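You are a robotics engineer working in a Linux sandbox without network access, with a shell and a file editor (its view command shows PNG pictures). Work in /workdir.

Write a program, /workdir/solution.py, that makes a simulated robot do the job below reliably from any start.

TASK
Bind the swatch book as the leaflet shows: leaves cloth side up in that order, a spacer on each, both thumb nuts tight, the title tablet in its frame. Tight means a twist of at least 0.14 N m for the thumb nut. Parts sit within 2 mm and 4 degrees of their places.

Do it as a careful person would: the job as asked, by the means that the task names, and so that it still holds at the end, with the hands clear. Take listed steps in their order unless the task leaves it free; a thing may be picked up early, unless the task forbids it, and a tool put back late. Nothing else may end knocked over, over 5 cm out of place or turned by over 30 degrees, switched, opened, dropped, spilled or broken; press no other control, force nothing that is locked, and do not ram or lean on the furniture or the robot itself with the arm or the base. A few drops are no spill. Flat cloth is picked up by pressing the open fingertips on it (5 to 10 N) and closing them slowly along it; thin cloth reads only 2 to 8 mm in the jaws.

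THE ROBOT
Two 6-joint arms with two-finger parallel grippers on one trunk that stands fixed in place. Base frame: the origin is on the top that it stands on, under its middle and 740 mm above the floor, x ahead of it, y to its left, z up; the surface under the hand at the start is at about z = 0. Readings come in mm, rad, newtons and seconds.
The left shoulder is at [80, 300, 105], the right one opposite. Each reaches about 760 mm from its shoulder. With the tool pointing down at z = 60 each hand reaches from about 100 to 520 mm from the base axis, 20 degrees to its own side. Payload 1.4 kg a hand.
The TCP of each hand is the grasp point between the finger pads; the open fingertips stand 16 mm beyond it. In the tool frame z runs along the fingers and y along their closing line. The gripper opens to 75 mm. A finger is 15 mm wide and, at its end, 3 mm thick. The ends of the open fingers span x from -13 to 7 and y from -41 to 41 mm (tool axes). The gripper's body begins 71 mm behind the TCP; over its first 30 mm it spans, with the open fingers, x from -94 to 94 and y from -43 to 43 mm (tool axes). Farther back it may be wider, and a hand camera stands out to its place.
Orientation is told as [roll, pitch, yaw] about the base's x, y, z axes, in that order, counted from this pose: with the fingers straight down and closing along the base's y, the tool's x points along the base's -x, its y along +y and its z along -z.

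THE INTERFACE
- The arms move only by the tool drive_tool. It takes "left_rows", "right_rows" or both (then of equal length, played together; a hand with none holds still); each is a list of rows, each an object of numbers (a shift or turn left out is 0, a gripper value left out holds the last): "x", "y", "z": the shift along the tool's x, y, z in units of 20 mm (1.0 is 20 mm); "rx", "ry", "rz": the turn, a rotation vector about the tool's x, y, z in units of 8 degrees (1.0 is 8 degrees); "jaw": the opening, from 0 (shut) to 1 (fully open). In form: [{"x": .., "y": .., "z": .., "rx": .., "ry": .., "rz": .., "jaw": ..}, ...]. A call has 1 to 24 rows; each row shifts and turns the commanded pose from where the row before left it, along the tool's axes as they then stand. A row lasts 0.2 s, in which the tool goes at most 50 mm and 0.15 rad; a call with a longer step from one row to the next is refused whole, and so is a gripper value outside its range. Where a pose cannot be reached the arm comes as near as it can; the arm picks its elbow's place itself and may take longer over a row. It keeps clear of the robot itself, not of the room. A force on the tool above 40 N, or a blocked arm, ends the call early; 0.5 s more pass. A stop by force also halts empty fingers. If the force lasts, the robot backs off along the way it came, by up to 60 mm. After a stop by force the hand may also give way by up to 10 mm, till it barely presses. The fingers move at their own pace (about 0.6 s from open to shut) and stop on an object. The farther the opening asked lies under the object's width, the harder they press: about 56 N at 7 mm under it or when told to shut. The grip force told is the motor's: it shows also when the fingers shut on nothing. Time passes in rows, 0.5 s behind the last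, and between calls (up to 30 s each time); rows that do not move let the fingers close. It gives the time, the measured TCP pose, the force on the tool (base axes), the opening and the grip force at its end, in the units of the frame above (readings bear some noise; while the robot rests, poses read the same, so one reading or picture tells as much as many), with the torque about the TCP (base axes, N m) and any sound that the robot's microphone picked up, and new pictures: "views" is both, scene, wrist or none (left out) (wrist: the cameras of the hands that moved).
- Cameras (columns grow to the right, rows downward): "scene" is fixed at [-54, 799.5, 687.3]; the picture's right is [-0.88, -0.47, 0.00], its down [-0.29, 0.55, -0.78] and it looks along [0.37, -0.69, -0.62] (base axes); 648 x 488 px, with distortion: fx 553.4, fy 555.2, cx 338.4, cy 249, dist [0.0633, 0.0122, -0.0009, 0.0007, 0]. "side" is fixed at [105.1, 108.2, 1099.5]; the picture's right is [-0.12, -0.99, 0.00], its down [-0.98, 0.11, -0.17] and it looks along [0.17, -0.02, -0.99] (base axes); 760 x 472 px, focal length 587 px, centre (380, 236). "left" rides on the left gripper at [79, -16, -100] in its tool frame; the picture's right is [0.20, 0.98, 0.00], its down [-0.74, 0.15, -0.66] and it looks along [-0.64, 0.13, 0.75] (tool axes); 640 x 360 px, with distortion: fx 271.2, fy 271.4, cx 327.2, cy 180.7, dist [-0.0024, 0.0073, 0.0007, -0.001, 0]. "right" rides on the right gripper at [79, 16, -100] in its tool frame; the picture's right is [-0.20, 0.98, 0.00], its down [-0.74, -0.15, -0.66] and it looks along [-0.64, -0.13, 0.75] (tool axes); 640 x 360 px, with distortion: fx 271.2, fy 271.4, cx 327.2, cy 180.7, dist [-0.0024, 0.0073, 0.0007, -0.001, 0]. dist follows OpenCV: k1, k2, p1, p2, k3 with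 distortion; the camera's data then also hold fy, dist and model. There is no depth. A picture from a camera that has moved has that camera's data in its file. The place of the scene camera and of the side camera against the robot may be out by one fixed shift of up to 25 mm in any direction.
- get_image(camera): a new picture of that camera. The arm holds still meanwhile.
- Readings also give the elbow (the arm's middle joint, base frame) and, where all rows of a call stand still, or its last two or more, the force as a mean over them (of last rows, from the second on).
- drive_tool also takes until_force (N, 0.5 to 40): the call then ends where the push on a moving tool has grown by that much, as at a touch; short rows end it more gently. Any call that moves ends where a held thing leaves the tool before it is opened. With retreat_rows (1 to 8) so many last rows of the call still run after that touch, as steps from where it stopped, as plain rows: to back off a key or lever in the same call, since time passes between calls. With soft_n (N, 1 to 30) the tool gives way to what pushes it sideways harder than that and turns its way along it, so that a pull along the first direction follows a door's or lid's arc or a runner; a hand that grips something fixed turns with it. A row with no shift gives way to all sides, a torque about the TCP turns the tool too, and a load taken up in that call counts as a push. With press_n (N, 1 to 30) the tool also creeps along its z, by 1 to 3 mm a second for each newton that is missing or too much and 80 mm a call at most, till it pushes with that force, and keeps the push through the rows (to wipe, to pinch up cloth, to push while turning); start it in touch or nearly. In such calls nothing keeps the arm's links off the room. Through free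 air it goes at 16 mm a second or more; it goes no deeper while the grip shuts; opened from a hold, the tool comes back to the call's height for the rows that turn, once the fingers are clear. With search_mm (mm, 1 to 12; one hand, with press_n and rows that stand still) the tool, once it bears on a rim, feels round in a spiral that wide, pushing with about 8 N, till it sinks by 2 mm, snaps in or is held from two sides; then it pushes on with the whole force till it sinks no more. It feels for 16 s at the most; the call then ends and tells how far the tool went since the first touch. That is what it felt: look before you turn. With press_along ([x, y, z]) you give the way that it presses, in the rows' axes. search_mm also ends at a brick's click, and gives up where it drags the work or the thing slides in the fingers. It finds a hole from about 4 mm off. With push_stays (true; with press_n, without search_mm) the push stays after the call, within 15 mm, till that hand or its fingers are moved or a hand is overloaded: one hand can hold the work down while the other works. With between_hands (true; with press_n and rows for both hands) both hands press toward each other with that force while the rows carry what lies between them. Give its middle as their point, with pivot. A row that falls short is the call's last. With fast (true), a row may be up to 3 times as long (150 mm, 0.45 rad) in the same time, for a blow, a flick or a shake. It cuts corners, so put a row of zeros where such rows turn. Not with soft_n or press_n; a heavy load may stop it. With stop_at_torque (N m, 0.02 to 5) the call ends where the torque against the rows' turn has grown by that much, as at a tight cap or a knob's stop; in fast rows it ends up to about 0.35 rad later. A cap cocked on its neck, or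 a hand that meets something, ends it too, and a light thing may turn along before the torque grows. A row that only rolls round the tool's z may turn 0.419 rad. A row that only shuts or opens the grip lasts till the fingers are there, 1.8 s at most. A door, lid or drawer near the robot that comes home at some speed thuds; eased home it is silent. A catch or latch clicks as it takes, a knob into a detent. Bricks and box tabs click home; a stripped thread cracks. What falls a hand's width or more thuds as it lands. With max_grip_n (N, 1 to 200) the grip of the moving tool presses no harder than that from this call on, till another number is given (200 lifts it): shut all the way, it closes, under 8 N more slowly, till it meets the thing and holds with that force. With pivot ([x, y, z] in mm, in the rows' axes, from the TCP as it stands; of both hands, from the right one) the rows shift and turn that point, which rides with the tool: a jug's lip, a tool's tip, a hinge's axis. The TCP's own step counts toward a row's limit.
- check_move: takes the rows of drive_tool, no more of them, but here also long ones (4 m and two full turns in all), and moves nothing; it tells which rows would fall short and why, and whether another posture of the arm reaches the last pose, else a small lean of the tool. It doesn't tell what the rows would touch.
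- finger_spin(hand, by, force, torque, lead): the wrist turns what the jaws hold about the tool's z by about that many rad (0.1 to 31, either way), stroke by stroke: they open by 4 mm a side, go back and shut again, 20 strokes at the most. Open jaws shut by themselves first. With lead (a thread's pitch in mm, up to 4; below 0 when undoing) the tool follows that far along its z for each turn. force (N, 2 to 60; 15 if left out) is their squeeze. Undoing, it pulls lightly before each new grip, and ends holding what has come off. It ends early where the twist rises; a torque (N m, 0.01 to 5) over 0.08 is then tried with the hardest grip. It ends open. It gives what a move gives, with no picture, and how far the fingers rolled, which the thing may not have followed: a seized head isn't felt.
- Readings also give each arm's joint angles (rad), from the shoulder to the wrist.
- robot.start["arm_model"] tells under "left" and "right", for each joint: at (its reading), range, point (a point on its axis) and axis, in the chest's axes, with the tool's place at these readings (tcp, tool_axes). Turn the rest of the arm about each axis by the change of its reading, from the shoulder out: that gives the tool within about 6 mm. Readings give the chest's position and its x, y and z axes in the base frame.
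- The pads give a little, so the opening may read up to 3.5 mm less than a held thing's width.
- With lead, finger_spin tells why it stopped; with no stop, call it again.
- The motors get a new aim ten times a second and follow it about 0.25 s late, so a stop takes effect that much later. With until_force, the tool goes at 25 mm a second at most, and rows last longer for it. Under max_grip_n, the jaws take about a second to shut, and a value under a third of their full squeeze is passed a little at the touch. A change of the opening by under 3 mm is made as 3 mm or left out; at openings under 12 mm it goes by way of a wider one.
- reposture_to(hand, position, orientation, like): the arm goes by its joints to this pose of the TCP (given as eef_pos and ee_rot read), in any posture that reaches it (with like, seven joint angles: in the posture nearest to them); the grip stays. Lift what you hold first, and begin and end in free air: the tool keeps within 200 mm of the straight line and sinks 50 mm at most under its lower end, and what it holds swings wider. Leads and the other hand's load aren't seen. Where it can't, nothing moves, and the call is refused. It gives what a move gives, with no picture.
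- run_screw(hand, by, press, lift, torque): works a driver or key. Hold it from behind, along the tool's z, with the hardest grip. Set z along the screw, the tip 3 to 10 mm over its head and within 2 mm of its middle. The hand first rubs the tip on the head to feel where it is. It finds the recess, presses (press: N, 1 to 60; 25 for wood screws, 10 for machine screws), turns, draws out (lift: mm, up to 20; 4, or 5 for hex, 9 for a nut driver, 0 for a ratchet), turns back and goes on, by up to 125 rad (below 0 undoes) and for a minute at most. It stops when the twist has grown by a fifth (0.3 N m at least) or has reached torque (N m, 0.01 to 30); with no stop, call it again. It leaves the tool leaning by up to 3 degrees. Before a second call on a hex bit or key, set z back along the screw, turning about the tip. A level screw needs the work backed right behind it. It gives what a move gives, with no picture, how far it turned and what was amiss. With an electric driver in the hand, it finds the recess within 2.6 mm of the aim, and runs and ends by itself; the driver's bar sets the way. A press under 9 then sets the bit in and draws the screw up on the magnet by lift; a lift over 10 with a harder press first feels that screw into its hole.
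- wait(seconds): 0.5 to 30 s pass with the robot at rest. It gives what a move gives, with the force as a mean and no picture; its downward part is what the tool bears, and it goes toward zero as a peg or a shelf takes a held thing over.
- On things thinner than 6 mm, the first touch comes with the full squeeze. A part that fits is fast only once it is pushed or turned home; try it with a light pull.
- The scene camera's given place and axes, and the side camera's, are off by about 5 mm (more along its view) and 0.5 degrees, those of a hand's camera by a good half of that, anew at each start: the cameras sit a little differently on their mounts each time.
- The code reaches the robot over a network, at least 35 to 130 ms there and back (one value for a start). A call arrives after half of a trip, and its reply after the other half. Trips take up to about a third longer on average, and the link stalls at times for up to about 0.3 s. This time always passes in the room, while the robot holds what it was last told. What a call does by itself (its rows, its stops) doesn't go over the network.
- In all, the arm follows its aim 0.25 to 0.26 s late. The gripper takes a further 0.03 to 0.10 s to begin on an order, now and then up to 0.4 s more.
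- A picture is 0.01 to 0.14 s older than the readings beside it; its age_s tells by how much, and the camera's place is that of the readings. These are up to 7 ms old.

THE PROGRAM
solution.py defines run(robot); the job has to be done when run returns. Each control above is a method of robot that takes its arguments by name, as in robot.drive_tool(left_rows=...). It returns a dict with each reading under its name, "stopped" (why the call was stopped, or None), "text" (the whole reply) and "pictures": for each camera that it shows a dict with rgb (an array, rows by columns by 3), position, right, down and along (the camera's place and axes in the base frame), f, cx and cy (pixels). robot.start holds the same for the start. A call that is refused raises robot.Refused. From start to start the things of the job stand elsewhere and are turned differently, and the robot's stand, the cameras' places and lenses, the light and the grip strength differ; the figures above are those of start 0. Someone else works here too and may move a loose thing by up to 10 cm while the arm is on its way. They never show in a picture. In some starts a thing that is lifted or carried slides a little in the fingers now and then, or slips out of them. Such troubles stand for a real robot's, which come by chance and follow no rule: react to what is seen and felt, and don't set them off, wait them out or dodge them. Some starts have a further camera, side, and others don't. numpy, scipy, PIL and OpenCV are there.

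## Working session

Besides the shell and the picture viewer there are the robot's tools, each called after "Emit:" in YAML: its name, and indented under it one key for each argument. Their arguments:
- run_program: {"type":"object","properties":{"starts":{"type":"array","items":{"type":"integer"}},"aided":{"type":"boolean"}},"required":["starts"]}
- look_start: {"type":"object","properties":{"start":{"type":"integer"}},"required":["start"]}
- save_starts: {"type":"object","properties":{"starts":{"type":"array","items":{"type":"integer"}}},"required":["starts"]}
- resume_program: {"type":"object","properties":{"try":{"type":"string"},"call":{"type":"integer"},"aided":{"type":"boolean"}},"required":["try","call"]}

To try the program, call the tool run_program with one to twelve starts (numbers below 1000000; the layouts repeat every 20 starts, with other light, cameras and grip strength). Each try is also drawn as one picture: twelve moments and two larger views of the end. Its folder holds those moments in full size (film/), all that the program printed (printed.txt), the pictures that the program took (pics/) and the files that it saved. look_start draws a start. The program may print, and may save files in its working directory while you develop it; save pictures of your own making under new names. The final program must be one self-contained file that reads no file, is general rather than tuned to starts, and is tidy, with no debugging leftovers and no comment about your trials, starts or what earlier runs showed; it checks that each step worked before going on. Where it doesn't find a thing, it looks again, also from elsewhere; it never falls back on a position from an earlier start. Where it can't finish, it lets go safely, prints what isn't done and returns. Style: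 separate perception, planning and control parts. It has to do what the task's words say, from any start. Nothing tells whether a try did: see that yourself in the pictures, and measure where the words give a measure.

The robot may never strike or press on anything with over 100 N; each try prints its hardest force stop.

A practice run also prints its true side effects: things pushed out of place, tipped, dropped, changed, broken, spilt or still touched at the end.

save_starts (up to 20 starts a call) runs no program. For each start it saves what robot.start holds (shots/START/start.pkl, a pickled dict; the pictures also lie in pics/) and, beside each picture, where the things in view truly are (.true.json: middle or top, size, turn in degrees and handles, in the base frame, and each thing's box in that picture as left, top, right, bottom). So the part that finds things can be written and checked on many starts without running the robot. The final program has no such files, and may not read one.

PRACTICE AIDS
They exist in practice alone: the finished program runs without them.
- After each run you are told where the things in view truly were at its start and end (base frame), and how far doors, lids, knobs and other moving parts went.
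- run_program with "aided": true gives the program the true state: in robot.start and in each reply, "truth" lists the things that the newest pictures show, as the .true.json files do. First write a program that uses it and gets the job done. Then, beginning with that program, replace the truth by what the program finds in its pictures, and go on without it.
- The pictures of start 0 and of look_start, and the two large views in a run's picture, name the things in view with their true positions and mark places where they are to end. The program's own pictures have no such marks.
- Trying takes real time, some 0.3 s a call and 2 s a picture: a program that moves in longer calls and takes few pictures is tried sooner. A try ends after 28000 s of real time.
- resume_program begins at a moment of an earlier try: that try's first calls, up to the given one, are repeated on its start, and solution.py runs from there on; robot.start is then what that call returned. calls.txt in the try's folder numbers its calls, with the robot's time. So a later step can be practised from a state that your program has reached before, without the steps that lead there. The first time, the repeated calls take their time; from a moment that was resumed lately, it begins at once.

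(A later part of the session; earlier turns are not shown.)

```bash
cd /workdir && cat src/7_handling.py
```

```text
# ======================================================================================================
# Control: handling the parts
# ======================================================================================================

GRIP_FORCE, SPIN_FORCE = 35, 22
TIGHT = 0.19  # N m beyond the twist of a nut that runs free
WRIST_SWING = 1.97
NUT_PUSH, SHEET_PUSH = 6.0, 9.0  # how far below the posts' top the arm aims
LIFT = 5.0  # how far above it the arm has to aim to come clear again
HOVER = 5.2  # the tablet is let go this high over the frame's floor
# Offsets along the tool's x and y at which a part is tried over the posts
AIMS = ((0, 0), (-0.9, 0), (0, -0.8), (0.9, 0), (0, 0.8), (-1.9, 0), (1.9, 0), (-1.4, -0.8), (-1.4, 0.8), (0, -1.6))
NUT_AIMS = tuple((x + 0.7, y - 0.2) for x, y in AIMS)  # the hand drifts the other way as it comes down

# Slacks
PLAY = ((0.7, 0.7, 0.3), (0.1, 0.1, 0.4))
ON_POSTS = ((0.5, 0.5, 1.5), (1.0, 1.0, 0.7))
IN_FRAME = ((1.5, 1.5, 1.5), (4.0, 2.0, 2.0))


def is_centred(place):
    return length(place[:2, 3]) < 3


def sheet_is_on(places):
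    return carry(places[-1], [(x, 0, 0) for x in POSTS])[:, 2].max() < -3


def nut_is_on(places):
    """A nut sinks only a little before it is turned, so its height is also compared with the earlier tries."""
    heights = [place[2, 3] for place in places]
    return is_centred(places[-1]) and heights[-1] < max(-0.6, max(heights) - 0.9)


class Handling:
    """Steps that move parts. Each checks its outcome and raises Trouble where that is wrong."""

    def __init__(self, scene, planner, arms):
        self.scene, self.planner, self.arms = scene, planner, arms

    def rise(self, arm):
        target = arm.lifted(arm.pose, TRAVEL_HEIGHT)
        if not arm.reaches(target, -0.1):
            arm.swing(arm.raised(arm.joints, TRAVEL_HEIGHT), 0)
        elif target[2, 3] > arm.pose[2, 3] + 3:
            arm.move(target)

    def swing_over(self, arm, target):
        """Goes over all that stands on the board to above a pose."""
        self.rise(arm)
        over = arm.lifted(target, TRAVEL_HEIGHT)
        goal = arm.raised(arm.joints_for(over if arm.reaches(over, -0.15) else target), TRAVEL_HEIGHT)
        for _ in range(3):
            if not arm.swing(goal, TRAVEL_HEIGHT):
                break
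            if arm.miss(arm.calibration.tool(goal)) < 25:
                return
        raise Trouble(f"the {arm.side} arm did not get to {target[:3, 3].round()}")

    def park(self, arm):
        side = np.sign(arm.foot[1])
        rest = tool_pose((arm.foot[0] + 200, arm.foot[1] + side * 60, 150), side * 0.3)
        if length(arm.pose[:3, 3] - rest[:3, 3]) > 40:
            self.swing_over(arm, rest)

    def travel(self, arm, target):
        """Goes to above a pose, the other arm out of the way."""
        for other in self.arms:
            if other is not arm:
                self.park(other)
        self.swing_over(arm, target)

    def go_to_view(self, arm, tool):
        self.travel(arm, tool)
        if arm.opening < FULL_OPENING - 4:
            arm.set_jaws(FULL_OPENING)

    def view(self, arm, tool):
        self.go_to_view(arm, tool)
        return self.scene.look(arm)

    def confirm(self, arm, part, slack=NEAR):
        """Looks at a part and measures it; it has to be about where it was thought to be."""
        expected, picture = part.position, self.scene.look(arm)
        seen = self.scene.measure([picture], part, slack)
        if not seen and part.kind != "nut":
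            seen = self.scene.measure([picture], part, ASKEW)
        if not seen or length(part.position - expected) > 4:
            raise Lost(part, "is not where it was")
        part.found, part.gone = True, False
        return picture

    def check_load(self, arm):
        picture, load = self.scene.look(arm), arm.load
        if load.slide > SLID if load.kind == "nut" else load.support <= SEEN:
            raise Trouble(f"the {load.name} has slid in the fingers")
        return picture

    def pick(self, arm, part, grip):
        def over(height):
            return shifted(part.pose @ inverse(grip), UP * height)

        self.travel(arm, over(40))
        arm.set_jaws(part.width + JAW_ROOM)
        arm.move(over(40))
        self.confirm(arm, part)
        arm.settle(over(14), 1.5)
        self.confirm(arm, part)
        arm.settle(over(14), 1.5)
        arm.move(over(0), 8)
        arm.settle(over(0), 0.6, 2)
        arm.set_jaws(0, GRIP_FORCE)
        if not part.width * np.cos(cant(part, part.pose)) - 4 < arm.opening < part.width + 2:
            arm.set_jaws(part.width + JAW_ROOM)
            raise Lost(part, "was not between the jaws")
        arm.hold(part)
        arm.shift(UP * 20, 10)
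        self.check_load(arm)

    def let_go(self, arm, place):
        """Opens the jaws over the place where the load comes to lie, and withdraws."""
        part = arm.forget_load()
        part.pose = place
        arm.set_jaws(part.width + JAW_ROOM)
        arm.shift(UP * 40)
        return part

    def put_down(self, arm, spot):
        def over(height):
            return arm.holding(self.planner.release_place(arm.load, spot, arm.grip), height)

        self.travel(arm, over(20))
        arm.move(over(20))
        self.scene.look(arm)
        arm.move(over(5), 10)
        if arm.miss(over(5)) < 7:  # or else it has met something, and is left lying on that
            arm.settle(over(0.5), 1.0, 2)
        if arm.miss(over(0.5)) > 18:
            raise Trouble(f"the {arm.load.name} did not get down to its spot")
        part = self.let_go(arm, spot)
        if tilt(spot) > 2 * DEG or part.kind == "nut":  # it may tip or roll
            part.lose()
        else:
            self.confirm(arm, part)

    def approach(self, arm, place):
        """Brings the load to just over a place, and gives a picture from there."""
        self.travel(arm, arm.holding(place))
        self.check_load(arm)
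        arm.move(arm.holding(place, 9))
        arm.settle(arm.holding(place, 4), 1.2, 2)
        return self.check_load(arm)

    def posts_top(self, goal):
        return shifted(goal, UP * (self.scene.back_cover.position[2] + POST_TOP - goal[2, 3]))

    def press(self, arm, top, aside, depth):
        """Aims the load from just over the posts' top and makes for a depth below it, which takes the soft arm a few
        newtons at most. Gives the pose that the load gets to, counted from the top."""
        arm.home_in(arm.holding(top, 2.5) @ flat(*aside))
        arm.shift(-UP * (arm.load.position[2] - top[2, 3] + depth), 2.5)
        self.check_load(arm)
        return inverse(top) @ arm.load.pose

    def insert(self, arm, top, aims, depth, is_on):
        """Presses the load over the posts at one aim after the other, till is_on holds for the poses it got to."""
        places = []
        for aside in aims:
            places.append(self.press(arm, top, aside, depth))
            if is_on(places):
                return
            arm.shift(UP * (depth + LIFT), 5)
        raise Trouble(f"the {arm.load.name} did not go on")

    def thread(self, arm, goal):
        """Slips the held part over the posts, down to its goal."""
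        part, base, top = arm.load, self.scene.back_cover, self.posts_top(goal)
        self.approach(arm, top)
        self.insert(arm, top, AIMS, SHEET_PUSH, sheet_is_on)
        arm.move(arm.holding(self.planner.release_place(part, goal, arm.grip), 0.5), 8)
        self.let_go(arm, goal)
        picture = self.confirm(arm, part, ON_POSTS)
        if part.position[2] - goal[2, 3] > 1.8:
            raise Trouble(f"the {part.name} hangs on the posts")
        part.pose = flat(*part.position[:2], goal[2, 3], heading(part.pose))
        self.scene.measure([picture], base, base.slack)

    def gauge(self, arm, top):
        """Feels how far the held nut is from the camera, by setting its rim on the post's top."""
        for aside in (-4.5, -5.5, -6.5):
            place = self.press(arm, top, (aside, 0), NUT_PUSH)
            arm.shift(UP * (NUT_PUSH + LIFT) - 3 * arm.pose[:3, 0], 5)  # aside, so that it can't slip onto the thread
            if not is_centred(place) and abs(place[2, 3]) < 4:
                sight = (carry(arm.grip, arm.load.middle) - arm.mount[:3, 3]) * (1, 0, 1)
                arm.grip = shifted(arm.grip, sight * place[2, 3] / sight[2])
                return
        raise Trouble("the nut did not meet its post")

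    def screw(self, arm, goal):
        """Sets the held nut on its post and turns it tight."""
        top = self.posts_top(goal)
        before = self.approach(arm, top)
        self.gauge(arm, top)
        self.insert(arm, top, NUT_AIMS, NUT_PUSH, nut_is_on)
        if self.scene.look(arm).resemblance(before, carry(arm.load.pose, UP * 12)) < 0.9:
            raise Trouble("the nut has tipped in the fingers")
        nut = arm.forget_load()
        nut.pose, nut.fitted = goal, True
        try:
            arm.stroke(1.0)  # only far enough to catch the thread, as the grip may be off centre
            self.regrip(arm, nut)
            self.tighten(arm, nut)
        finally:
            arm.set_jaws(nut.width + JAW_ROOM)
            arm.shift(UP * 40)

    def tighten(self, arm, nut):
        """Runs down the nut that the jaws hold, stroke by stroke, and then pulls it tight."""
        idle, turned = [], 0.0
        for _ in range(24):
            start = arm.joints[5]
            ran_free = arm.stroke(1.07 * (start + WRIST_SWING))
            turned += start - arm.joints[5]
            if ran_free and len(idle) < 5:
                idle.append(arm.twist())
            if ran_free or arm.joints[5] < -0.7:
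                self.regrip(arm, nut)
            if not ran_free and idle and turned > 5.5 * np.pi:
                twist = self.pull_tight(arm, np.median(idle))
                if twist >= TIGHT:
                    print(f"A thumb nut is tight at {twist:.2f} N m.")
                    return
        raise Trouble("a nut does not get tight")

    def regrip(self, arm, nut):
        """Lets go of a nut on its post, turns the wrist back above it and takes it again."""
        arm.set_jaws(nut.width + JAW_ROOM)
        arm.shift(UP * 25)
        arm.roll(1.07 * (arm.joints[5] - WRIST_SWING))
        self.scene.look(arm)
        tool = tool_at_tips(nut.position + UP * 5.5, tool_yaw(arm.pose), 0)
        arm.settle(shifted(tool, UP * 22), 3.0, 2)
        arm.move(tool, 8)
        arm.settle(tool, 0.9, 3)
        arm.set_jaws(0, SPIN_FORCE)
        if arm.opening < nut.width - 4:
            nut.fitted = False
            raise Lost(nut, "has come off its post")

    def pull_tight(self, arm, idle):
        """Turns on in small steps with the hardest grip; gives the twist that it reaches beyond the idle one."""
        arm.set_jaws(0)
        start, twist = arm.joints[5], 0.0
        while twist < TIGHT and arm.joints[5] > max(start - 1.2, -WRIST_SWING):
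            if not arm.roll(np.clip(TIGHT - twist, 0.04, 0.12), 0.06):
                break
            twist = arm.twist() - idle
        return twist

    def grope(self, arm, nut, cover):
        """Feels along the cover for a nut that has fallen on its brass, where it hardly shows, and takes it off."""
        for place, tool in self.planner.grips_along(arm, cover):
            self.travel(arm, tool)
            arm.set_jaws(cover.width + JAW_ROOM)
            self.scene.look(arm)
            arm.settle(shifted(tool, UP * 12), 1.5)
            arm.settle(tool)
            arm.set_jaws(8, GRIP_FORCE)  # a post is thinner
            if 11 < arm.opening < nut.width + 2:
                self.scene.enter(nut, place)
                arm.hold(nut)
                return self.clear(arm)
            arm.set_jaws(cover.width + JAW_ROOM)

    def seat(self, arm, goal, cover):
        """Lets the held tablet sink into its frame from just above the rim, and nudges it in if it catches there."""
        offset = inverse(cover.pose) @ goal
        self.scene.measure([self.approach(arm, shifted(goal, UP * (FRAME_RIM - FRAME_FLOOR)))], cover, PLAY)
        arm.home_in(arm.holding(cover.pose @ offset, HOVER))
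        self.scene.measure([self.check_load(arm)], cover, PLAY)
        goal = cover.pose @ offset
        arm.home_in(arm.holding(goal, HOVER), (0.35, 0.35, 1.3))
        tablet = self.let_go(arm, goal)
        if not self.work_in(tablet, goal):
            raise Lost(tablet, "is not seated in its frame")

    def work_in(self, tablet, goal):
        """Nudges the tablet for as long as it lies on the rim of its frame; tells whether it has dropped in."""
        for _ in range(4):
            if self.is_seated(tablet, goal):
                return True
            self.nudge(goal, np.pi / 2, TABLET[0])
            self.nudge(goal, 0, TABLET[1])
        return self.is_seated(tablet, goal)

    def is_home(self, part, goal):
        """Whether a part needs no carrying any more, as after a slip right over its goal."""
        if part.kind == "tablet":
            return is_over(part, goal, 4) and self.work_in(part, goal)
        return part.kind != "nut" and lies_at(part, goal)

    def is_seated(self, tablet, goal):
        """Looks from several sides whether the tablet lies in its frame or on the rim."""
        tablet.found = False  # so that it doesn't mislead the cameras
        pictures = [self.view(*view) for view in self.planner.views_of(tablet.centre, 100)]
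        tablet.pose, tablet.found = goal, True
        if not self.scene.measure(pictures, tablet, IN_FRAME) or not is_over(tablet, goal, 6):
            raise Lost(tablet, "is not at its frame")
        return lies_at(tablet, goal)

    def nudge(self, goal, yaw, width):
        """Straddles the tablet with the fingertips just over its seated top, and narrows the jaws gently. That pushes
        an edge off the rim, and passes over a tablet that has dropped in."""
        arm, tool = self.planner.straddle(goal, yaw)
        self.travel(arm, tool)
        arm.set_jaws(width + JAW_ROOM)
        for height in (30, 8):
            arm.settle(shifted(tool, UP * height), 1.0, 3)
            self.scene.look(arm)
        arm.home_in(tool, (3.0, 0.4, 0.7))
        arm.set_jaws(width - 3, 6)
        arm.set_jaws(width + JAW_ROOM)
        arm.shift(UP * 30)

    def clear(self, arm):
        """Lifts the hand, and lays what it still holds on a free spot."""
        self.rise(arm)
        if arm.load:
            self.put_down(arm, self.planner.refuge(arm))
```

```bash
cd /workdir && ls runs/051_start600/pics | grep png | tail -95 | tr '\n' ' '; cat runs/051_start600/pics/$(ls runs/051_start600/pics | grep json | tail -1); cat src/6_arm.py
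```

```text
366_left.png 373_left.png 376_left.png 380_left.png 386_left.png 390_left.png 395_left.png 397_left.png 404_left.png 407_left.png 410_left.png 416_left.png 420_left.png 427_right.png 429_right.png 435_right.png 440_right.png 447_right.png 454_left.png 456_left.png 462_left.png 466_left.png 469_left.png 475_left.png 482_left.png 486_left.png 493_right.png 495_right.png 499_right.png 503_right.png 508_right.png 516_left.png 519_left.png 525_left.png 528_left.png 531_left.png 537_left.png 542_left.png 546_left.png 548_left.png 554_left.png 557_left.png 561_left.png 567_left.png 575_left.png 582_left.png 589_left.png 596_left.png 603_left.png 611_left.png 612_left.png 617_left.png 626_right.png 630_right.png 632_right.png 637_left.png 639_left.png 643_left.png 646_left.png 649_left.png 655_left.png 663_left.png 664_left.png 669_left.png 680_left.png 692_left.png 703_left.png 712_left.png 725_left.png 736_left.png 743_left.png 754_left.png 762_left.png 801_left.png 805_left.png 811_left.png 815_left.png 824_right.png 828_right.png 830_right.png 835_left.png 837_left.png 843_left.png 846_left.png 849_left.png 855_left.png 862_left.png 863_left.png 869_left.png 883_left.png 896_left.png 909_left.png 920_left.png 932_left.png 940_left.png {"position": [352.2, 45.8, 173.5], "right": [-0.9814, -0.1901, 0.0297], "down": [-0.1165, 0.7103, 0.6941], "along": [-0.153, 0.6777, -0.7192], "f": 271.2, "cx": 327.2, "cy": 180.7, "fy": 271.4, "dist": [-0.0024, 0.0073, 0.0007, -0.001, 0], "model": "radial", "age_s": 0.032}

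# ======================================================================================================
# Control: one arm
# ======================================================================================================

STILL = {"x": 0.0}


def camera_pose(data):
    axes = np.stack([data["right"], data["down"], data["along"]], axis=1)
    return pose(Rotation.from_matrix(axes).as_matrix(), data["position"])


def row_between(start, end):
    step = inverse(start) @ end
    values = np.r_[step[:3, 3] / 20, turn_vector(step[:3, :3]) / (8 * DEG)]
    return dict(zip(("x", "y", "z", "rx", "ry", "rz"), values.tolist()))


def rows_along(poses, pace):
    """Rows through these poses, each at most pace mm long."""
    rows = []
    for start, end in zip(poses, poses[1:]):
        twist = twist_between(start, end)
        count = int(max(length(twist[:3]) / pace, length(twist[3:]) / min(0.13, pace / 100))) + 1
        steps = [nudged(start, twist * k / count) for k in range(count + 1)]
        rows += [row_between(a, b) for a, b in zip(steps, steps[1:])]
    return rows


def roll_rows(angle, pace):
    count = int(abs(angle) / pace) + 1
    return [{"rz": float(angle / count / (8 * DEG))}] * count


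class Arm:
    """An arm with its gripper and camera. Its poses are true ones, as far as the calibration knows."""

    def __init__(self, robot, side):
        self.robot, self.side = robot, side
        self.chain = Chain(robot.start["arm_model"][side], np.array(robot.start["chest position"]))
        self.calibration = Calibration(self.chain)
        self.load, self.grip = None, None  # the held body and its pose in the tool's frame
        self.bite = 0.0  # the opening at which the jaws took it
        self.note(robot.start)
        self.mount = self.told_mount = inverse(self.read_pose) @ camera_pose(robot.start["pictures"][side])

    def note(self, reply):
        """Takes in the readings of a reply."""
        reading = {key[len(self.side) + 1:]: value for key, value in reply.items() if key.startswith(self.side)}
        self.reply = reply
        self.opening, self.joints = reading["gripper_width"], np.array(reading["joint angles"])[JOINTS]
        rotation = Rotation.from_euler("xyz", reading["ee_rot"]).as_matrix() @ FINGERS_DOWN
        self.note_pose(pose(rotation, reading["eef_pos"]))

    def note_pose(self, read_pose):
        joints = self.chain.solve(read_pose, self.joints)
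        self.read_pose, self.joints = read_pose, self.joints if joints is None else joints
        if self.load:
            self.load.pose = self.pose @ self.grip

    @property
    def pose(self):
        return self.calibration.tool(self.joints)

    @property
    def foot(self):
        return self.chain.points[0] + self.calibration.state[6:9]

    def bearing(self, point):
        return np.arctan2(*(point - self.foot)[1::-1])

    def reaches(self, target, margin=0.06):
        joints = self.calibration.joints_for(target)
        return joints is not None and self.chain.margin(joints) > margin

    def joints_for(self, target):
        """Joint angles for a pose, or for one close to it if it lies just beyond a joint's limit."""
        joints = self.calibration.joints_for(target)
        if joints is None or self.chain.margin(joints) < -0.15:
            raise Trouble(f"the {self.side} arm does not reach {target[:3, 3].round()}")
        return np.clip(joints, *(self.chain.limits + (0.01, -0.01)).T)

    def miss(self, target):
        """How far the tool is from a pose: the larger of mm and degrees."""
        error = twist_between(self.pose, target)
        return max(length(error[:3]), length(error[3:]) / DEG)

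    def drive(self, rows, **options):
        """Plays rows; tells whether they ran to their end."""
        for first in range(0, len(rows), 24):
            self.note(self.robot.drive_tool(**{self.side + "_rows": rows[first:first + 24]}, **options))
            if self.load and self.opening < self.bite - 6:
                raise Lost(self.forget_load(), "slipped out of the fingers")
            if self.reply["stopped"]:
                return False
        return True

    def follow(self, targets, pace):
        """Goes straight from pose to pose."""
        goals = [self.chain.forward(self.joints_for(target))[0] for target in targets]
        return self.drive(rows_along([self.read_pose] + goals, pace) + [STILL])

    def move(self, target, pace=25.0):
        return self.follow([target], pace)

    def lowest(self, tool):
        """The least height of fingertips and load at a pose."""
        points = [(x, y, FINGERTIP) for x in (-13, 7) for y in (-41, 41)]
        points = np.vstack([points, carry(self.grip, self.load.skeleton)]) if self.load else points
        return carry(tool, points)[:, 2].min()

    def lifted(self, tool, height):
        """A pose, raised till fingertips and load are above a height."""
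        return shifted(tool, UP * max(0.0, height - self.lowest(tool)))

    def raised(self, joints, height):
        """Joint angles with the shoulder turned up till fingertips and load are above a height."""
        joints = joints.copy()
        while self.lowest(self.calibration.tool(joints)) < height - 2 and joints[1] > self.chain.limits[1, 0] + 0.02:
            joints[1] -= 0.01
        return joints

    def swing(self, goal, height):
        """Goes to joint angles by turning all joints evenly, above a height."""
        count = int(np.abs(goal - self.joints).max() / 0.07) + 1
        steps = np.linspace(self.joints, goal, count + 1)[1:]
        path = [self.chain.forward(self.raised(joints, height))[0] for joints in steps]
        return self.drive(rows_along([self.read_pose] + path, 45.0))

    def settle(self, target, tolerance=1.0, tries=4):
        """Moves to a pose and corrects what the soft joints leave over."""
        for _ in range(tries):
            error = twist_between(self.pose, target)
            if max(length(error[:2]), abs(error[2]) / 2, length(error[3:]) / DEG) < tolerance:
                break
            self.move(target)

    def home_in(self, target, tolerances=np.inf):
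        """Corrects the aim by ever smaller shares of what is left, as each stop scatters a little, and goes on till
        one of them falls within tolerances along the tool's axes."""
        for count, share in enumerate([1.0, 0.7, 0.5] + [0.4] * 24):
            if count > 3 and np.all(np.abs(carry(inverse(target), self.pose[:3, 3])) < tolerances):
                break
            self.move(nudged(self.pose, share * twist_between(self.pose, target)), 8)

    def shift(self, vector, pace=15.0):
        """Shifts the command, whether or not the hand can follow."""
        return self.move(shifted(self.pose, vector), pace)

    def set_jaws(self, opening, force=200):
        self.drive([{"jaw": float(np.clip(opening / FULL_OPENING, 0, 1))}], max_grip_n=force)

    def roll(self, angle, pace=0.4):
        """Turns the wrist alone, clockwise as seen from behind the fingers."""
        return self.drive(roll_rows(angle, pace))

    def stroke(self, angle):
        """Rolls while bearing down a little, so as not to lift the work; tells whether it ran free."""
        return self.drive([{"z": 0.15}] + roll_rows(angle, 0.4), stop_at_torque=0.12)

    def twist(self):
        """The steady torque against a clockwise turn of fingers that point down, the wrist's friction included."""
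        self.drive([STILL] * 6)
        readings = [self.reply[self.side + "_ft_torque"][2]]
        for _ in range(2):
            self.drive([STILL] * 3)
            readings.append(self.reply[self.side + "_ft_torque"][2])
        return np.mean(readings)

    def hold(self, part):
        self.load, self.grip, self.bite = part, inverse(self.pose) @ part.pose, self.opening
        self.grip = shifted(self.grip, (0, -carry(self.grip, part.middle)[1], 0))  # the jaws centre it
        part.held = True

    def holding(self, place, height=0.0):
        """The pose at which the tool holds its load at a height over a place."""
        return shifted(place, UP * height) @ inverse(self.grip)

    def forget_load(self):
        part, self.load = self.load, None
        part.held = False
        return part

    def snapshot(self):
        data = self.robot.get_image(camera=self.side)["pictures"][self.side]
        self.note_pose(camera_pose(data) @ inverse(self.told_mount))
        return data

    def calibrate_mount(self):
        """Finds how the camera sits from the fingers that it sees."""
        covariance = np.diag(np.r_[[3.5] * 3, [0.3 * DEG] * 3] ** 2)
        for opening in (30, FULL_OPENING):
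            self.set_jaws(opening)
            picture = Picture(self.snapshot(), self.mount)
            picture.covered[int(picture.centre[1] + 0.33 * picture.focal[1]):] = 1
            hand = Body("hand", hand_shape(self.opening), np.eye(4))
            fit = Fit([picture], covariance, [hand])
            fit.search_camera([hand])
            fit.refine()
            self.mount, covariance = picture.pose, fit.covariance + 0.01 * covariance
```

```bash
cd /workdir && cat src/1_shapes.py src/3a_scene.py; cat dev/logproxy.py; ls dev | tr '\n' ' '
```

```text
# ======================================================================================================
# Perception: what the things look like
# ======================================================================================================

# Typical RGB values of upward faces; only their ratios are used.
COLOURS = {
    "table": (113, 114, 107), "board": (120, 102, 73), "block": (88, 66, 42), "card": (205, 196, 161),
    "lining": (178, 159, 118), "spacer": (114, 108, 94), "cover": (38, 34, 26), "spine": (49, 47, 43),
    "brass": (98, 68, 14), "hole": (28, 23, 16), "finger": (24, 22, 20), "paper": (200, 194, 176),
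    "red": (104, 43, 39), "yellow": (167, 129, 48), "green": (54, 78, 48), "blue": (75, 93, 131),
    "purple": (97, 66, 101),
}
CLOTHS = ("red", "yellow", "green", "blue", "purple")

BOARD_TOP = 6.0
RISER_TOP = 14.0
BOARD_X, BOARD_Y = (-393.0, 507.0), (-124.9, 204.9)  # in the book's frame
POSTS = (-24.0, 24.0)  # along the book, whose origin lies midway between them
BACK_COVER_TOP, POST_TOP = 4.3, 44.0  # over the back cover's underside
FRAME_MIDDLE = 100.7
FRAME_FLOOR, FRAME_RIM = 4.2, 7.2  # over the front cover's underside
TABLET = (64.0, 22.0, 5.0)  # its length, width and height
NUT_HEAD = 9.3  # the height of its middle
FINGERTIP = 16.0  # beyond the TCP
FULL_OPENING = 75.0


def ring(x, y, z, radius, count=16):
    angles = np.arange(count) * 2 * np.pi / count
    return np.c_[x + radius * np.cos(angles), y + radius * np.sin(angles), np.full(count, z)]


def closed(points):
    return np.stack([points, np.roll(points, -1, axis=0)], axis=1)


class Solid:
    """A convex piece of one colour. It hides what is behind it and, if sharp, offers its edges."""

    def __init__(self, corners, colour, sharp=True):
        self.corners, self.colour, self.sharp = np.array(corners, float), colour, sharp
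        self.planes = np.unique(ConvexHull(self.corners).equations.round(6), axis=0)
        on_plane = np.abs(self.corners @ self.planes[:, :3].T + self.planes[:, 3]) < 1e-3
        pairs = [pair for pair in itertools.combinations(range(len(self.corners)), 2)
                 if (on_plane[pair[0]] & on_plane[pair[1]]).sum() == 2]
        self.segments = self.corners[np.array(pairs)]

    def edges(self, eye):
        return self.segments

    def skeleton(self):
        """Points along the edges, at most 8 mm apart."""
        points = [np.linspace(start, end, int(length(end - start) / 8) + 2) for start, end in self.segments]
        return np.unique(np.vstack(points).round(3), axis=0)


class Cylinder(Solid):
    """Stands upright at x. Two radii make it a cone."""

    def __init__(self, x, radius, heights, colour):
        self.x, self.ends = x, list(zip(heights, np.broadcast_to(radius, 2)))
        self.rims = [ring(x, 0, z, radius, max(24, int(5 * radius))) for z, radius in self.ends]
        super().__init__(np.vstack([ring(x, 0, z, radius, 24) for z, radius in self.ends]), colour)

    def edges(self, eye):
        towards = eye[:2] - (self.x, 0)
        aside = np.arccos(min(1.0, self.ends[0][1] / length(towards)))
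        angles = np.arctan2(towards[1], towards[0]) + np.array([aside, -aside])
        flanks = [[(self.x + radius * np.cos(a), radius * np.sin(a), z) for z, radius in self.ends] for a in angles]
        return np.vstack([flanks] + [closed(rim) for rim in self.rims])

    def skeleton(self):
        count = int((self.ends[1][0] - self.ends[0][0]) / 8) + 2
        return np.vstack([ring(self.x, 0, z, radius, 12) for z, radius in np.linspace(*self.ends, count)])


def box(xs, ys, zs, colour, sharp=True):
    """A half width may stand for ys."""
    ys = (-ys, ys) if np.isscalar(ys) else ys
    return Solid(list(itertools.product(xs, ys, zs)), colour, sharp)


def holes(top):
    return [Cylinder(x, 3.45, (top - 0.1, top + 0.02), "hole") for x in POSTS]


def board_shape():
    shape = [box(BOARD_X, BOARD_Y, (0, BOARD_TOP), "board")]
    shape += [box(xs, ys, (BOARD_TOP, 9.5), "block")
              for xs in ((-23, 17.2), (97.1, 137)) for ys in ((28.7, 40.6), (-40.6, -28.7))]
    return shape + [box(xs, 20, (BOARD_TOP, 9.5), "block") for xs in ((-50.6, -38.7), (156.8, 168.6))]


def back_cover_shape():
    return [box((-37.9, 155.9), 27.85, (0, 4.3), "cover"), box((-34.2, 152.3), 25.15, (4.3, 4.4), "lining"),
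            *[Cylinder(x, 2.9, (4.3, POST_TOP - 1), "brass") for x in POSTS]]


def leaf_shape(cloth):
    return [box((-38, 152), 27, (0, 2.5), "card"), box((53.3, 150.6), 25.5, (2.5, 5.5), cloth), *holes(2.5)]


def spacer_shape():
    return [box((-38, 38), 26.9, (0, 3), "spacer"), *holes(3)]


def front_cover_shape():
    bars = [((-34.6, 34.6), (11.6, 13.6)), ((-34.6, 34.6), (-13.6, -11.6)), ((-34.6, -32.6), 11.6),
            ((32.6, 34.6), 11.6)]
    return [box((-37.9, 38.5), 27.85, (0, 4.2), "spine"), box((38.5, 155.9), 27.85, (0, 4.2), "cover"),
            box((-35.6, 35.6), 14, (4.2, 5), "brass"), *holes(5),
            *[box(np.add(xs, FRAME_MIDDLE), ys, (FRAME_FLOOR, FRAME_RIM), "brass") for xs, ys in bars]]


def tablet_shape():
    return [box((-TABLET[0] / 2, TABLET[0] / 2), TABLET[1] / 2, (0, TABLET[2]), "card")]


def nut_shape():
    sections = ((6.5, (0, 5.3)), ((8.1, 10.8), (5.3, 6.8)), (10.8, (6.8, 12.3)), ((10.8, 6.0), (12.3, 14)))
    return [Cylinder(0, radius, heights, "brass") for radius, heights in sections]


def riser_shape(kind):
    """The two bars on which a flat part is laid out, in that part's frame."""
    stations, half_width = {"spacer": ((-12, 12), 10), "tablet": ((-15, 15), 10)}.get(kind, ((0, 114.5), 18))
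    return [box((x - 3, x + 3), half_width, (BOARD_TOP - RISER_TOP, -0.5), "block") for x in stations]


def leaflet_shape():
    """The origin lies at its middle; x points into the sheet, and z up along it."""
    return [box((0, 4), 210, (-148.5, 148.5), "paper")]


# Sections of the finger on the tool's +y side with the jaws shut, from its tip up: z, then the x of its back
# and the y of its pad and of its outside. Its front, which faces the camera, lies at x = 6.9.
FINGER_SECTIONS = ((16.0, -5.2, -0.1, 2.7), (-10.4, -28.1, 0.7, 7.45), (-45.3, -59.4, 3.3, 21.85))


def hand_shape(opening):
    shape = [box((-20, 12), 42, (-90, -63), "finger", sharp=False)]
    for side in (1, -1):
        sections = [(np.array([(6.9, pad, z), (6.9, outside, z), (back, pad, z), (back, pad + 2.8, z)])
                     + (0, opening / 2, 0)) * (1, side, 1) for z, back, pad, outside in FINGER_SECTIONS]
        shape += [Solid(np.vstack(sections[k:k + 2]), "finger") for k in (0, 1)]
        shape.append(box((-60, 7), side * (opening / 2 + np.array([3, 24])), (-72, -45.3), "finger", sharp=False))
    return shape


class Body:
    """A rigid thing. slack holds how far it may be from its pose: mm along, and degrees about, its own axes."""

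    def __init__(self, name, shape, place, slack=None):
        self.name, self.shape, self.pose, self.slack = name, shape, place, slack
        self.held = False
        self.skeleton = np.vstack([solid.skeleton() for solid in shape])
        self.size = np.ptp(self.skeleton, axis=0).max()
        self.middle = (self.skeleton.min(axis=0) + self.skeleton.max(axis=0)) / 2

    @property
    def position(self):
        return self.pose[:3, 3]

    @property
    def centre(self):
        return carry(self.pose, self.middle)

    def points(self):
        return carry(self.pose, self.skeleton)

    def distance(self, points):
        """A lower bound of each point's distance from the body; negative inside."""
        local = carry(inverse(self.pose), points)
        depths = [local @ solid.planes[:, :3].T + solid.planes[:, 3] for solid in self.shape]
        return np.min([depth.max(axis=-1) for depth in depths], axis=0)

    def at(self, place):
        """A copy at another place."""
        other = copy.copy(self)
        other.pose = place
        return other


class Part(Body):
    """A loose part. Its origin lies on its underside: between its holes, or else at its middle."""

    RESTING = ((1.0, 1.0, 0.15), (0.15, 0.15, 0.5))
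    #        kind: how wide it is across the fingers, and how much it adds to the pile at the posts
    SIZES = {"leaf": (54, 2.4), "spacer": (54, 3.0), "front cover": (56, 5.0), "tablet": (22, 0), "nut": (22, 0)}

    def __init__(self, kind, cloth=None):
        shapes = {"leaf": lambda: leaf_shape(cloth), "spacer": spacer_shape, "front cover": front_cover_shape,
                  "tablet": tablet_shape, "nut": nut_shape}
        super().__init__(f"{cloth} leaf" if cloth else kind, shapes[kind](), np.eye(4), self.RESTING)
        self.kind = kind
        self.width, self.thickness = self.SIZES[kind]
        self.found = self.fitted = False
        self.gone = False  # it went missing from its pose, and has not been looked for yet
        self.support = self.slide = 0.0  # of its latest measurement

    def lose(self):
        self.found, self.gone = False, True


# ======================================================================================================
# Perception: the scene
# ======================================================================================================

SEEN = 0.5  # the share of a body's edges that has to show
CLOSE, FAR = 270.0, 480.0  # distances from the camera
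SLID = 2.8  # a nut that is this far from its place in the fingers has slid
LEVEL_AXES = np.eye(3)[:2]

# Slacks
NEAR = ((3.0, 3.0, 0.05), (0.05, 0.05, 2.5))
ASKEW = ((4.0, 4.0, 4.0), (6.0, 4.0, 3.5))
GRIPPED = ((0.6, 0.4, 0.6), (0.6, 0.5, 0.5))
SLIPPED = ((4.0, 1.0, 3.0), (3.0, 7.0, 2.0))


@functools.lru_cache(maxsize=None)
def hand_model(opening):
    return Body("hand", hand_shape(opening), np.eye(4))


class Scene:
    """What is known of the things on the table. The binding board anchors it."""

    def __init__(self):
        self.board = self.back_cover = self.leaflet = None
        self.parts = [Part("leaf", cloth) for cloth in CLOTHS]
        self.parts += [Part(kind) for kind in ["front cover"] + ["spacer"] * len(CLOTHS) + ["tablet", "nut", "nut"]]
        self.fixtures = [Body("trunk", [Cylinder(0, 60, (0, 300), "finger")], np.eye(4))]
        self.entered = set()

    def anchor(self, book):
        self.board = Body("board", board_shape(), book)
        self.back_cover = Body("back cover", back_cover_shape(), shifted(book, UP * BOARD_TOP),
                               ((0.3, 0.3, 0.05), (0.05, 0.05, 0.15)))
        for part in self.parts:
            part.pose = book

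    @property
    def bodies(self):
        return [self.board, self.back_cover] + [part for part in self.parts if part.found]

    def enter(self, part, place):
        """Notes where a part lies, and the riser under it if it is first seen on one."""
        if part.kind in ("spacer", "tablet") and place[:3, 0] @ part.pose[:3, 0] < 0:  # both its ends look alike
            place = place @ flat(yaw=np.pi)
        part.pose, part.found, part.gone = place, True, False
        if part not in self.entered and abs(place[2, 3] - RISER_TOP) < 1 and self.level_under(part, place) == BOARD_TOP:
            self.fixtures.append(Body("riser", riser_shape(part.kind), place))
        self.entered.add(part)

    def over_board(self, points, inset=0.0):
        x, y, _ = np.moveaxis(carry(inverse(self.board.pose), points), -1, 0)
        return np.min([x - BOARD_X[0], BOARD_X[1] - x, y - BOARD_Y[0], BOARD_Y[1] - y], axis=0) > inset

    def floor(self, point):
        return BOARD_TOP * self.over_board(point)

    def level_under(self, part, place):
        """The height of the highest other thing under a part's middle."""
        others = [body for body in self.bodies if body is not part and not body.held]
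        foot = carry(place, part.middle) * (1, 1, 0)
        way = cast_rays(others, foot + UP * 1000, foot[None])[0][0]
        return round(max(0.0, 1000 * (1 - way)), 1)

    def glance(self, arm):
        """A picture with the camera's place as the arm knows it, and the covariance of that."""
        data = arm.snapshot()
        camera, covariance = arm.calibration.expect(arm.joints, arm.mount)
        picture = Picture(data, camera)
        picture.cover(hand_model(round(arm.opening)).at(camera @ inverse(arm.mount)), 3)
        return picture, covariance

    def fit_camera(self, picture, covariance):
        """Fits the camera of a copy of a picture to the things that lie still."""
        poses = {body: body.pose for body in self.bodies}
        landmarks = [body for body in poses if not body.held]
        fit = Fit([copy.copy(picture)], covariance, landmarks, self.bodies)
        fit.search_camera(landmarks)
        if np.trace(covariance[:3, :3]) > 25 or np.trace(covariance[3:, 3:]) > DEG ** 2:
            fit.search_camera(landmarks, 0.3)
        fit.refine()
        for body, place in poses.items():
            body.pose = place
        return fit

    def look(self, arm):
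        """Takes a picture, fixes the camera's place from it, measures what the arm holds and notes what has gone."""
        picture, covariance = self.glance(arm)
        if arm.load:
            arm.load.pose = picture.pose @ inverse(arm.mount) @ arm.grip
            self.measure_load(picture, arm.load, arm.pose[:3, 2])
            arm.grip = arm.mount @ inverse(picture.pose) @ arm.load.pose
        fit = self.fit_camera(picture, covariance)
        if fit.share < 0.8:  # the arm may be farther off than it usually is
            wider = self.fit_camera(picture, covariance + Calibration.DOUBT)
            if wider.share > max(fit.share + 0.08, 0.65) and wider.total > 100:
                arm.calibration.doubt()
                fit = wider
        if fit.share < 0.35 and fit.total > 300 and self.follow_board(picture, covariance):
            if arm.load:
                raise Trouble("the board has been moved")
            fit = self.fit_camera(picture, covariance)
        if fit.share > 0.45:
            picture = fit.picture
            arm.calibration.learn(arm.joints, arm.mount, picture.pose, fit.covariance)
            for part in self.parts:
                hardly_shows = fit.count.get(part, 0) > 25 and fit.support[part] < 0.2
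                if hardly_shows and not part.fitted and picture.shows_well(part, 380):
                    part.lose()
        if arm.load:
            arm.load.pose = picture.pose @ inverse(arm.mount) @ arm.grip
        return picture

    def follow_board(self, picture, covariance):
        """Tells whether a picture shows the board off its place, and then moves it there with all that lies on it."""
        trial, fits = copy.copy(picture), []
        for shift in itertools.product(range(-90, 91, 30), repeat=2):
            trial.pose = flat(*shift) @ picture.pose
            fits.append(self.fit_camera(trial, covariance + spread(np.eye(4), (10, 10, 0), (0, 0, 2))))
        fit = max(fits, key=lambda other: other.share * (other.total > 300))
        if fit.share < 0.58 or fit.total <= 300:
            return False
        place = picture.pose @ inverse(fit.picture.pose) @ self.board.pose
        motion = flat(*place[:2, 3], 0, heading(place)) @ inverse(self.board.pose)
        risers = [body for body in self.fixtures if body.name == "riser"]
        for body in [body for body in self.bodies + risers if self.over_board(body.centre)]:
            body.pose = motion @ body.pose
        return True

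    def try_pose(self, pictures, body, place, slack):
        """Fits one body from a guess; gives the share of its edges that then show, and its pose."""
        trial = body.at(place)
        trial.slack = slack
        fit = Fit(pictures, np.eye(6) * 1e-10, [trial], [other for other in self.bodies if other is not body] + [trial])
        fit.search_body(trial)
        fit.refine()
        return fit.support[trial] * min(1.0, fit.count[trial] / 25), trial.pose

    def silhouette(self, picture, nut):
        near = [body for body in self.bodies if length(body.centre - nut.centre) < 200]
        return Silhouette(picture, nut.centre, [body for body in near if body.shape is not nut.shape])

    def trace(self, pictures, nut, axes):
        """Shifts a nut along some axes till it covers the brass in the pictures; gives how well, and its pose."""
        for _ in range(5):
            silhouettes = [self.silhouette(picture, nut) for picture in pictures]
            slopes = np.vstack([silhouette.project(nut.centre + axes).T for silhouette in silhouettes])
            misses = np.concatenate([silhouette.miss(nut) for silhouette in silhouettes])
            nut = nut.at(shifted(nut.pose, np.linalg.lstsq(slopes, misses, rcond=None)[0] @ axes))
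        overlap = np.mean([silhouette.overlap(nut) for silhouette in silhouettes])
        return (1.5 * overlap - 0.5) * (np.abs(misses).mean() < 1.5), nut.pose

    def measure_nut(self, picture, nut, downward):
        """A held nut's distance from the camera hardly shows. A small offset is taken to lie across the line of
        sight, a large one to be a slide down the fingers."""
        sight = unit(nut.centre - picture.eye)
        nut.support, place = self.trace([picture], nut, unit(downward - sight * (downward @ sight))[None])
        nut.slide = length(place[:3, 3] - nut.position) * (nut.support > SEEN)
        if nut.slide > SLID:
            nut.pose = self.trace([picture], nut, downward[None])[1]
        elif nut.support > 0.87:
            nut.pose = place

    def measure_load(self, picture, load, downward):
        if load.kind == "nut":
            return self.measure_nut(picture, load, downward)
        firm, slipped = (self.try_pose([picture], load, load.pose, slack) for slack in (GRIPPED, SLIPPED))
        load.support, place = slipped if slipped[0] > firm[0] + 0.1 else firm
        if load.support > SEEN:
            load.pose = place

    def measure(self, pictures, body, slack=NEAR):
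        """Updates a body's pose if it shows near it."""
        body.support, place = self.trace(pictures, body, LEVEL_AXES) if body.name == "nut" else (0.0, None)
        if body.support <= SEEN:
            body.support, place = self.try_pose(pictures, body, body.pose, slack)
        if body.support > SEEN:
            body.pose = place
        return body.support > SEEN
import pickle as _pk, time as _time, traceback as _tb, sys as _sys
np.set_printoptions(precision=2,suppress=True,linewidth=250)
_LOG=dict(n=0,k=-1,data=[],job=None)
class Proxy:
    def __init__(s,robot,n=0): s._r=robot; s.start=robot.start; _LOG['n']=n; s.Refused=robot.Refused; _LOG['truth']=robot.start.get('truth');_LOG['t']=robot.start['t']
    def __getattr__(s,k):
        f=getattr(s._r,k)
        def call(**kw):
            _LOG['n']+=1; r=f(**kw);_LOG['t']=r.get('t',_LOG['t'])
            if r.get('stopped') and 'stop_at_torque' not in kw: print('   STOPPED',_LOG['n'],k,r['stopped'])
            if 'sound' in r.get('text',''): print('   SOUND',_LOG['n'],[l for l in r['text'].split('\n') if 'sound' in l])
            if r.get('truth'): _LOG['truth']=r['truth']
            if k=='get_image': _LOG['k']+=1
            return r
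        return call
def tw(a,b): return twist_between(a,b)*[1,1,1,57.3,57.3,57.3]
def pz(p): return np.r_[p[:3,3],Rotation.from_matrix(p[:3,:3]).as_euler('xyz',degrees=True)].round(1)
def _things():
    T=_LOG.get('truth') or []
    return T.get('things',T) if isinstance(T,dict) else T
def _world():
    for t in _things():
        if t['name']=='binding board': _LOG['by']=t['centre'][1]
    b=_LOG['job'].scene.board
    return flat(330,_LOG['by']+57,0,-90*DEG)@inverse(b.pose) if 'by' in _LOG and b else None
def truth_of(body):
    W=_world()
    if W is None: return ''
    mid=carry(W,body.centre)
    T=[t for t in _things() if body.name.split()[0] in t['name'] and 'centre' in t]
    if not T: return 'no truth'
    t=min(T,key=lambda t:length(np.array(t['centre'])-mid));return 'ERR %s yaw %.1f/%s tilt %.1f/%s'%((mid-t['centre']).round(1),heading(W@body.pose)/DEG,t['yaw'],tilt(body.pose)/DEG,t['tilt'])
def _wrap(cls,name,after):
    f=getattr(cls,name)
    def g(self,*a,**k): return after(f,self,*a,**k)
    setattr(cls,name,g)
def _note(sc,arm,pic):
    _LOG['data'].append(dict(n=_LOG['n'],k=_LOG['k'],side=arm.side,pose=pic.pose,mount=arm.mount,opening=arm.opening,bodies=[(b.name,b.pose,b.held) for b in sc.bodies],leaflet=sc.leaflet and sc.leaflet.pose))
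def _look(f,self,arm,*a,**k):
    _LOG['fit']=None;before=arm.pose;g=arm.grip;was=[p for p in self.parts if p.found];t=_time.process_time();pic=f(self,arm,*a,**k);t=_time.process_time()-t
    fit=_LOG['fit'];n=sum(fit.count.values());sup=sum(fit.count[b]*fit.support[b] for b in fit.count)/max(n,1)
    print('  look',_LOG['n'],arm.side[0],pz(arm.pose)[:3].round(),'innov',tw(before,arm.pose).round(1),'n%d %.2f'%(n,sup),'t%.1f'%t,'F',arm.reply.get(arm.side+'_contact_force'),*['GONE '+p.name for p in was if not p.found])
    if arm.load: print('      load %.2f'%arm.load.support,pz(arm.load.pose),'dgrip',tw(g,arm.grip).round(1),'slide %.1f'%arm.load.slide if arm.load.kind=='nut' else '',truth_of(arm.load))
    _note(self,arm,pic);return pic
_wrap(Scene,'look',_look)
def _sc(f,self,*a,**k):
    r=f(self,*a,**k);_LOG['fit']=_LOG.get('fit') or r;_LOG['wide']=r;return r
_wrap(Scene,'fit_camera',_sc)
def _doubt(f,self):
    print('  DOUBT %.2f'%_LOG['fit'].share);_LOG['fit']=_LOG['wide'];f(self)
_wrap(Calibration,'doubt',_doubt)
for _n in ('bind','survey'):
    def _tr(f,self,*a):
        try: return f(self,*a)
        except Exception: _tb.print_exc(file=_sys.stdout);raise
    _wrap(Job,_n,_tr)
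def _measure(f,self,pic,body,*a,**k):
    b=body.pose;r=f(self,pic,body,*a,**k);print('      measure',body.name,'%.2f'%body.support,pz(body.pose),'d',tw(b,body.pose).round(1),truth_of(body));return r
_wrap(Scene,'measure',_measure)
def _enter(f,self,part,place):
    f(self,part,place);print('    FOUND',part.name,pz(part.pose),truth_of(part))
_wrap(Scene,'enter',_enter)
def _find(f,self,pics):
    t=_time.process_time();h=f(self,pics);print('  find_parts',len(pics),'t%.1f'%(_time.process_time()-t),'missing',[p.name for p in self.scene.parts if not p.found],'hints',[(round(float(s),2),n,p.round().tolist()) for s,n,p in h[:5]]);return h
_wrap(Finder,'find_parts',_find)
def _book(f,self,arm):
    r=f(self,arm);print('  find_book',_LOG['n'],arm.side,r,pz(self.scene.board.pose) if r else '');return r
_wrap(Finder,'find_book',_book)
def _leaflet(f,self,pic):
    r=f(self,pic);print('  leaflet',r,pz(self.scene.leaflet.pose) if r else '');return r
_wrap(Finder,'read_leaflet',_leaflet)
def _jaws(f,self,*a,**k):
    r=f(self,*a,**k)
    if a[0]==0 or len(a)>1: print('      jaws',_LOG['n'],self.opening,self.reply[self.side+'_grasp_force'])
    return r
_wrap(Arm,'set_jaws',_jaws)
def _home(f,self,target,*a,**k):
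    n=_LOG['n'];f(self,target,*a,**k);print('      home_in',_LOG['n'],'tries',_LOG['n']-n,tw(target,self.pose))
_wrap(Arm,'home_in',_home)
def _roll(f,self,angle,*a,**k):
    j=self.joints[5];r=f(self,angle,*a,**k)
    if angle>0: print('      roll',_LOG['n'],'%.2f'%angle,'%.2f->%.2f'%(j,self.joints[5]),r,pz(self.pose)[:3],'F',self.reply[self.side+'_contact_force'],'T',self.reply[self.side+'_ft_torque'][2])
    return r
_wrap(Arm,'roll',_roll);_wrap(Arm,'stroke',_roll)
def _twist(f,self):
    r=f(self);print('      twist %.3f'%r);return r
_wrap(Arm,'twist',_twist)
def _serr(f,self,tablet,goal):
    r=f(self,tablet,goal);print('      SEATED',_LOG['n'],r,tw(goal,tablet.pose),[(t['centre'],t['yaw'],t['tilt']) for t in _things() if 'tablet' in t['name'] or 'front' in t['name']]);return r
_wrap(Handling,'is_seated',_serr)
def _stir(f,self,*a,**k):
    print(_LOG['n'],'== nudge',a[1:]);return f(self,*a,**k)
_wrap(Handling,'nudge',_stir)
for _n in ('pick','put_down','thread','screw','seat'):
    def _step(f,self,arm,*a,_n=_n,**k):
        part=arm.load or a[0]
        print(_LOG['n'],'==',_n,arm.side,part.name,'t',_LOG['t'],pz(part.pose) if _n=='pick' else pz(a[0]),('tool '+str(pz(part.pose@inverse(a[1])))) if _n=='pick' else '');return f(self,arm,*a,**k)
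    _wrap(Handling,_n,_step)
def _press(f,self,arm,top,aside,depth):
    r=f(self,arm,top,aside,depth);print('      PRESS',_LOG['n'],arm.load.name,aside,pz(r),'tool xy',(inverse(arm.holding(top))@arm.pose)[:2,3].round(1),[t['centre'] for t in _things() if arm.load.kind=='nut' and 'nut' in t['name'] and t['centre'][2]>50]);return r
_wrap(Handling,'press',_press)
def save_state():
    job=_LOG['job'];keep=[(a.robot,a.reply) for a in job.arms],job.failures,job.finder.__dict__.pop('fits',None),job.finder.__dict__.pop('trials',None)
    for a in job.arms: a.robot=None;a.reply={k:v for k,v in a.reply.items() if k not in('pictures',)}
    job.failures=None
    _pk.dump((_LOG['n'],_LOG.get('by'),job),open('state_%04d.pkl'%_LOG['n'],'wb'))
    for a,(r,p) in zip(job.arms,keep[0]): a.robot=r;a.reply=p
    job.failures=keep[1]
    _pk.dump(_LOG['data'],open('data.pkl','wb'))
def _next(f,self,name,*a):
    save_state();print(_LOG['n'],'#### next',name,'t',_LOG['t'],'cpu %.0f'%_time.process_time());return f(self,name,*a)
_wrap(Job,'next_part',_next)
def _mount(f,self,name,*a):
    self.cursor+=1
    if self.cursor<=len(self.pile): return self.pile[self.cursor-1]
    r=f(self,name,*a);self.pile.append(r);return r
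_wrap(Job,'mount',_mount)
def _survey(f,self):
    self.cursor=0;self.order=self.order or f(self);return self.order
_wrap(Job,'survey',_survey)
def _init(f,self,*a):
    _LOG['job']=self;self.pile=[];self.order=None;f(self,*a)
_wrap(Job,'__init__',_init)
import types as _ty
_m=_sys.modules['sol']=_ty.ModuleType('sol')
for _k,_v in list(globals().items()):
    if isinstance(_v,type) and _v.__module__==__name__: _v.__module__='sol';setattr(_m,_k,_v)
def resume(robot,path):
    n,by,job=_pk.load(open(path,'rb'));robot=Proxy(robot,n);_LOG['job']=job
    if by is not None: _LOG['by']=by
    for a in job.arms: a.robot=robot
    job.failures=(Trouble,robot.Refused)
    sc=job.scene;sc.back_cover.shape=back_cover_shape();sc.fixtures[0].shape=Scene().fixtures[0].shape
    for p,q in zip(sc.parts,Scene().parts): p.shape,p.skeleton,p.middle=q.shape,q.skeleton,q.middle
    return job
_run=run
def run(robot):
    import io,contextlib
    out=open('log.txt','w',buffering=1)
    with contextlib.redirect_stdout(out):
        try:
            if 'STATE' in globals():
                job=resume(robot,STATE);EXPERIMENT(job) if 'EXPERIMENT' in globals() else job.work()
            else: _run(Proxy(robot))
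        except Exception: _tb.print_exc(file=out)
        finally: _pk.dump(_LOG['data'],open('data.pkl','wb'))
        print('END',_LOG['n'],'t',_LOG['t'],'cpu %.0f'%_time.process_time())
    L=open('log.txt').read().split('\n')
    print('\n'.join([l[:110] for l in L if l.startswith(('Trying','The ','Not done','END','Traceback','A thumb')) or 'Error' in l][-8:]))
def _follow(f,self,*a):
    b=self.board.pose;r=f(self,*a);print('  FOLLOW',_LOG['n'],r,tw(b,self.board.pose));return r
_wrap(Scene,'follow_board',_follow)
C0.pkl C1.pkl ba.py base.py cal.py cfg.py e120.py e121.py e122.py e123.py e124.py e30.py e31.py e32.py e40.py e41.py e42.py ed.py f1.py fit0.py grid.py h1.py kin0.py leaflets.pkl logproxy.py lows.pkl n1.py n10.py n2.py n3.py n4.py n5.py n6.py n7.py n8.py n9.py plot.py q.py r1.py r2.py shapeba.py sol.py solution_047.py solution_051.py stub.py sv.py t1.py t10.py t11.py t12.py t2.py t3.py t4.py t5.py t6.py t7.py t8.py t9.py u1.py u2.py u3.py u4.py unused.py util.py v1.py v2.py v3.py v4.py w1.py w10.py w2.py w3.py w4.py w5.py w6.py w7.py w8.py w9.py x1.py x2.py x3.py x4.py x5.py x6.py x7.py x8.py y1.py y2.py z1.py z10.py z2.py z3.py z4.py z5.py z6.py z7.py z8.py z9.py 
```

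```bash
cd /workdir && cat > dev/mont.py <<'EOF'
import sys,cv2,numpy as np,glob
run=sys.argv[1];ns=sys.argv[2].split(',');x0,y0,x1,y1=map(int,sys.argv[3].split(','));s=float(sys.argv[4]);cols=int(sys.argv[5])
ims=[]
for n in ns:
    f=glob.glob(f'/workdir/runs/{run}/pics/{n}_*.png')[0]
    im=cv2.imread(f)[y0:y1,x0:x1];im=cv2.resize(im,None,fx=s,fy=s,interpolation=cv2.INTER_CUBIC)
    im=(255*(im/255.)**0.7).astype(np.uint8)
    cv2.putText(im,n,(5,18),0,0.6,(0,255,255),2);ims.append(im)
while len(ims)%cols: ims.append(ims[0]*0)
cv2.imwrite('/tmp/m.png',np.vstack([np.hstack(ims[i:i+cols]) for i in range(0,len(ims),cols)]))
EOF
python dev/mont.py 051_start600 561,567,575,582,589,596,603,611,612,617,649,655 220,90,440,290 1.8 4; sed -n 556,622p runs/051_start600/calls.txt | tr '\n' ';' | sed 's/drive_tool/d/g; s/get_image/I/g'
```

```text
556 749.5 s d;557 749.6 s I;558 751.6 s d;559 752.8 s d;560 753.8 s d;561 754.8 s d;562 755.8 s d;563 757.3 s d;564 757.4 s I;565 759.1 s I;566 761.7 s d;567 762.7 s d;568 765.9 s d;569 767.1 s d;570 767.2 s I;571 769.1 s d;572 770.0 s d;573 771.0 s d;574 772.4 s d;575 773.4 s d;576 778.4 s d;577 782.8 s d;578 783.8 s d;579 783.9 s I;580 789.9 s d;581 791.2 s d;582 791.3 s I;583 795.3 s d;584 795.4 s I;585 800.8 s d;586 805.0 s d;587 805.8 s d;588 806.8 s d;589 807.0 s I;590 808.5 s d;591 808.6 s I;592 810.2 s d;593 811.4 s d;594 812.6 s d;595 812.6 s I;596 814.2 s d;597 817.5 s d;598 817.6 s I;599 820.0 s d;600 821.0 s d;601 821.1 s I;602 823.8 s d;603 824.7 s d;604 825.7 s d;605 826.7 s d;606 828.3 s d;607 828.3 s I;608 831.4 s d;609 832.5 s d;610 833.5 s d;611 834.5 s d;612 835.5 s d;613 837.1 s d;614 837.2 s I;615 838.7 s I;616 842.0 s d;617 843.0 s d;618 844.2 s d;619 846.4 s d;620 846.6 s I;621 848.5 s d;622 849.9 s d;
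```

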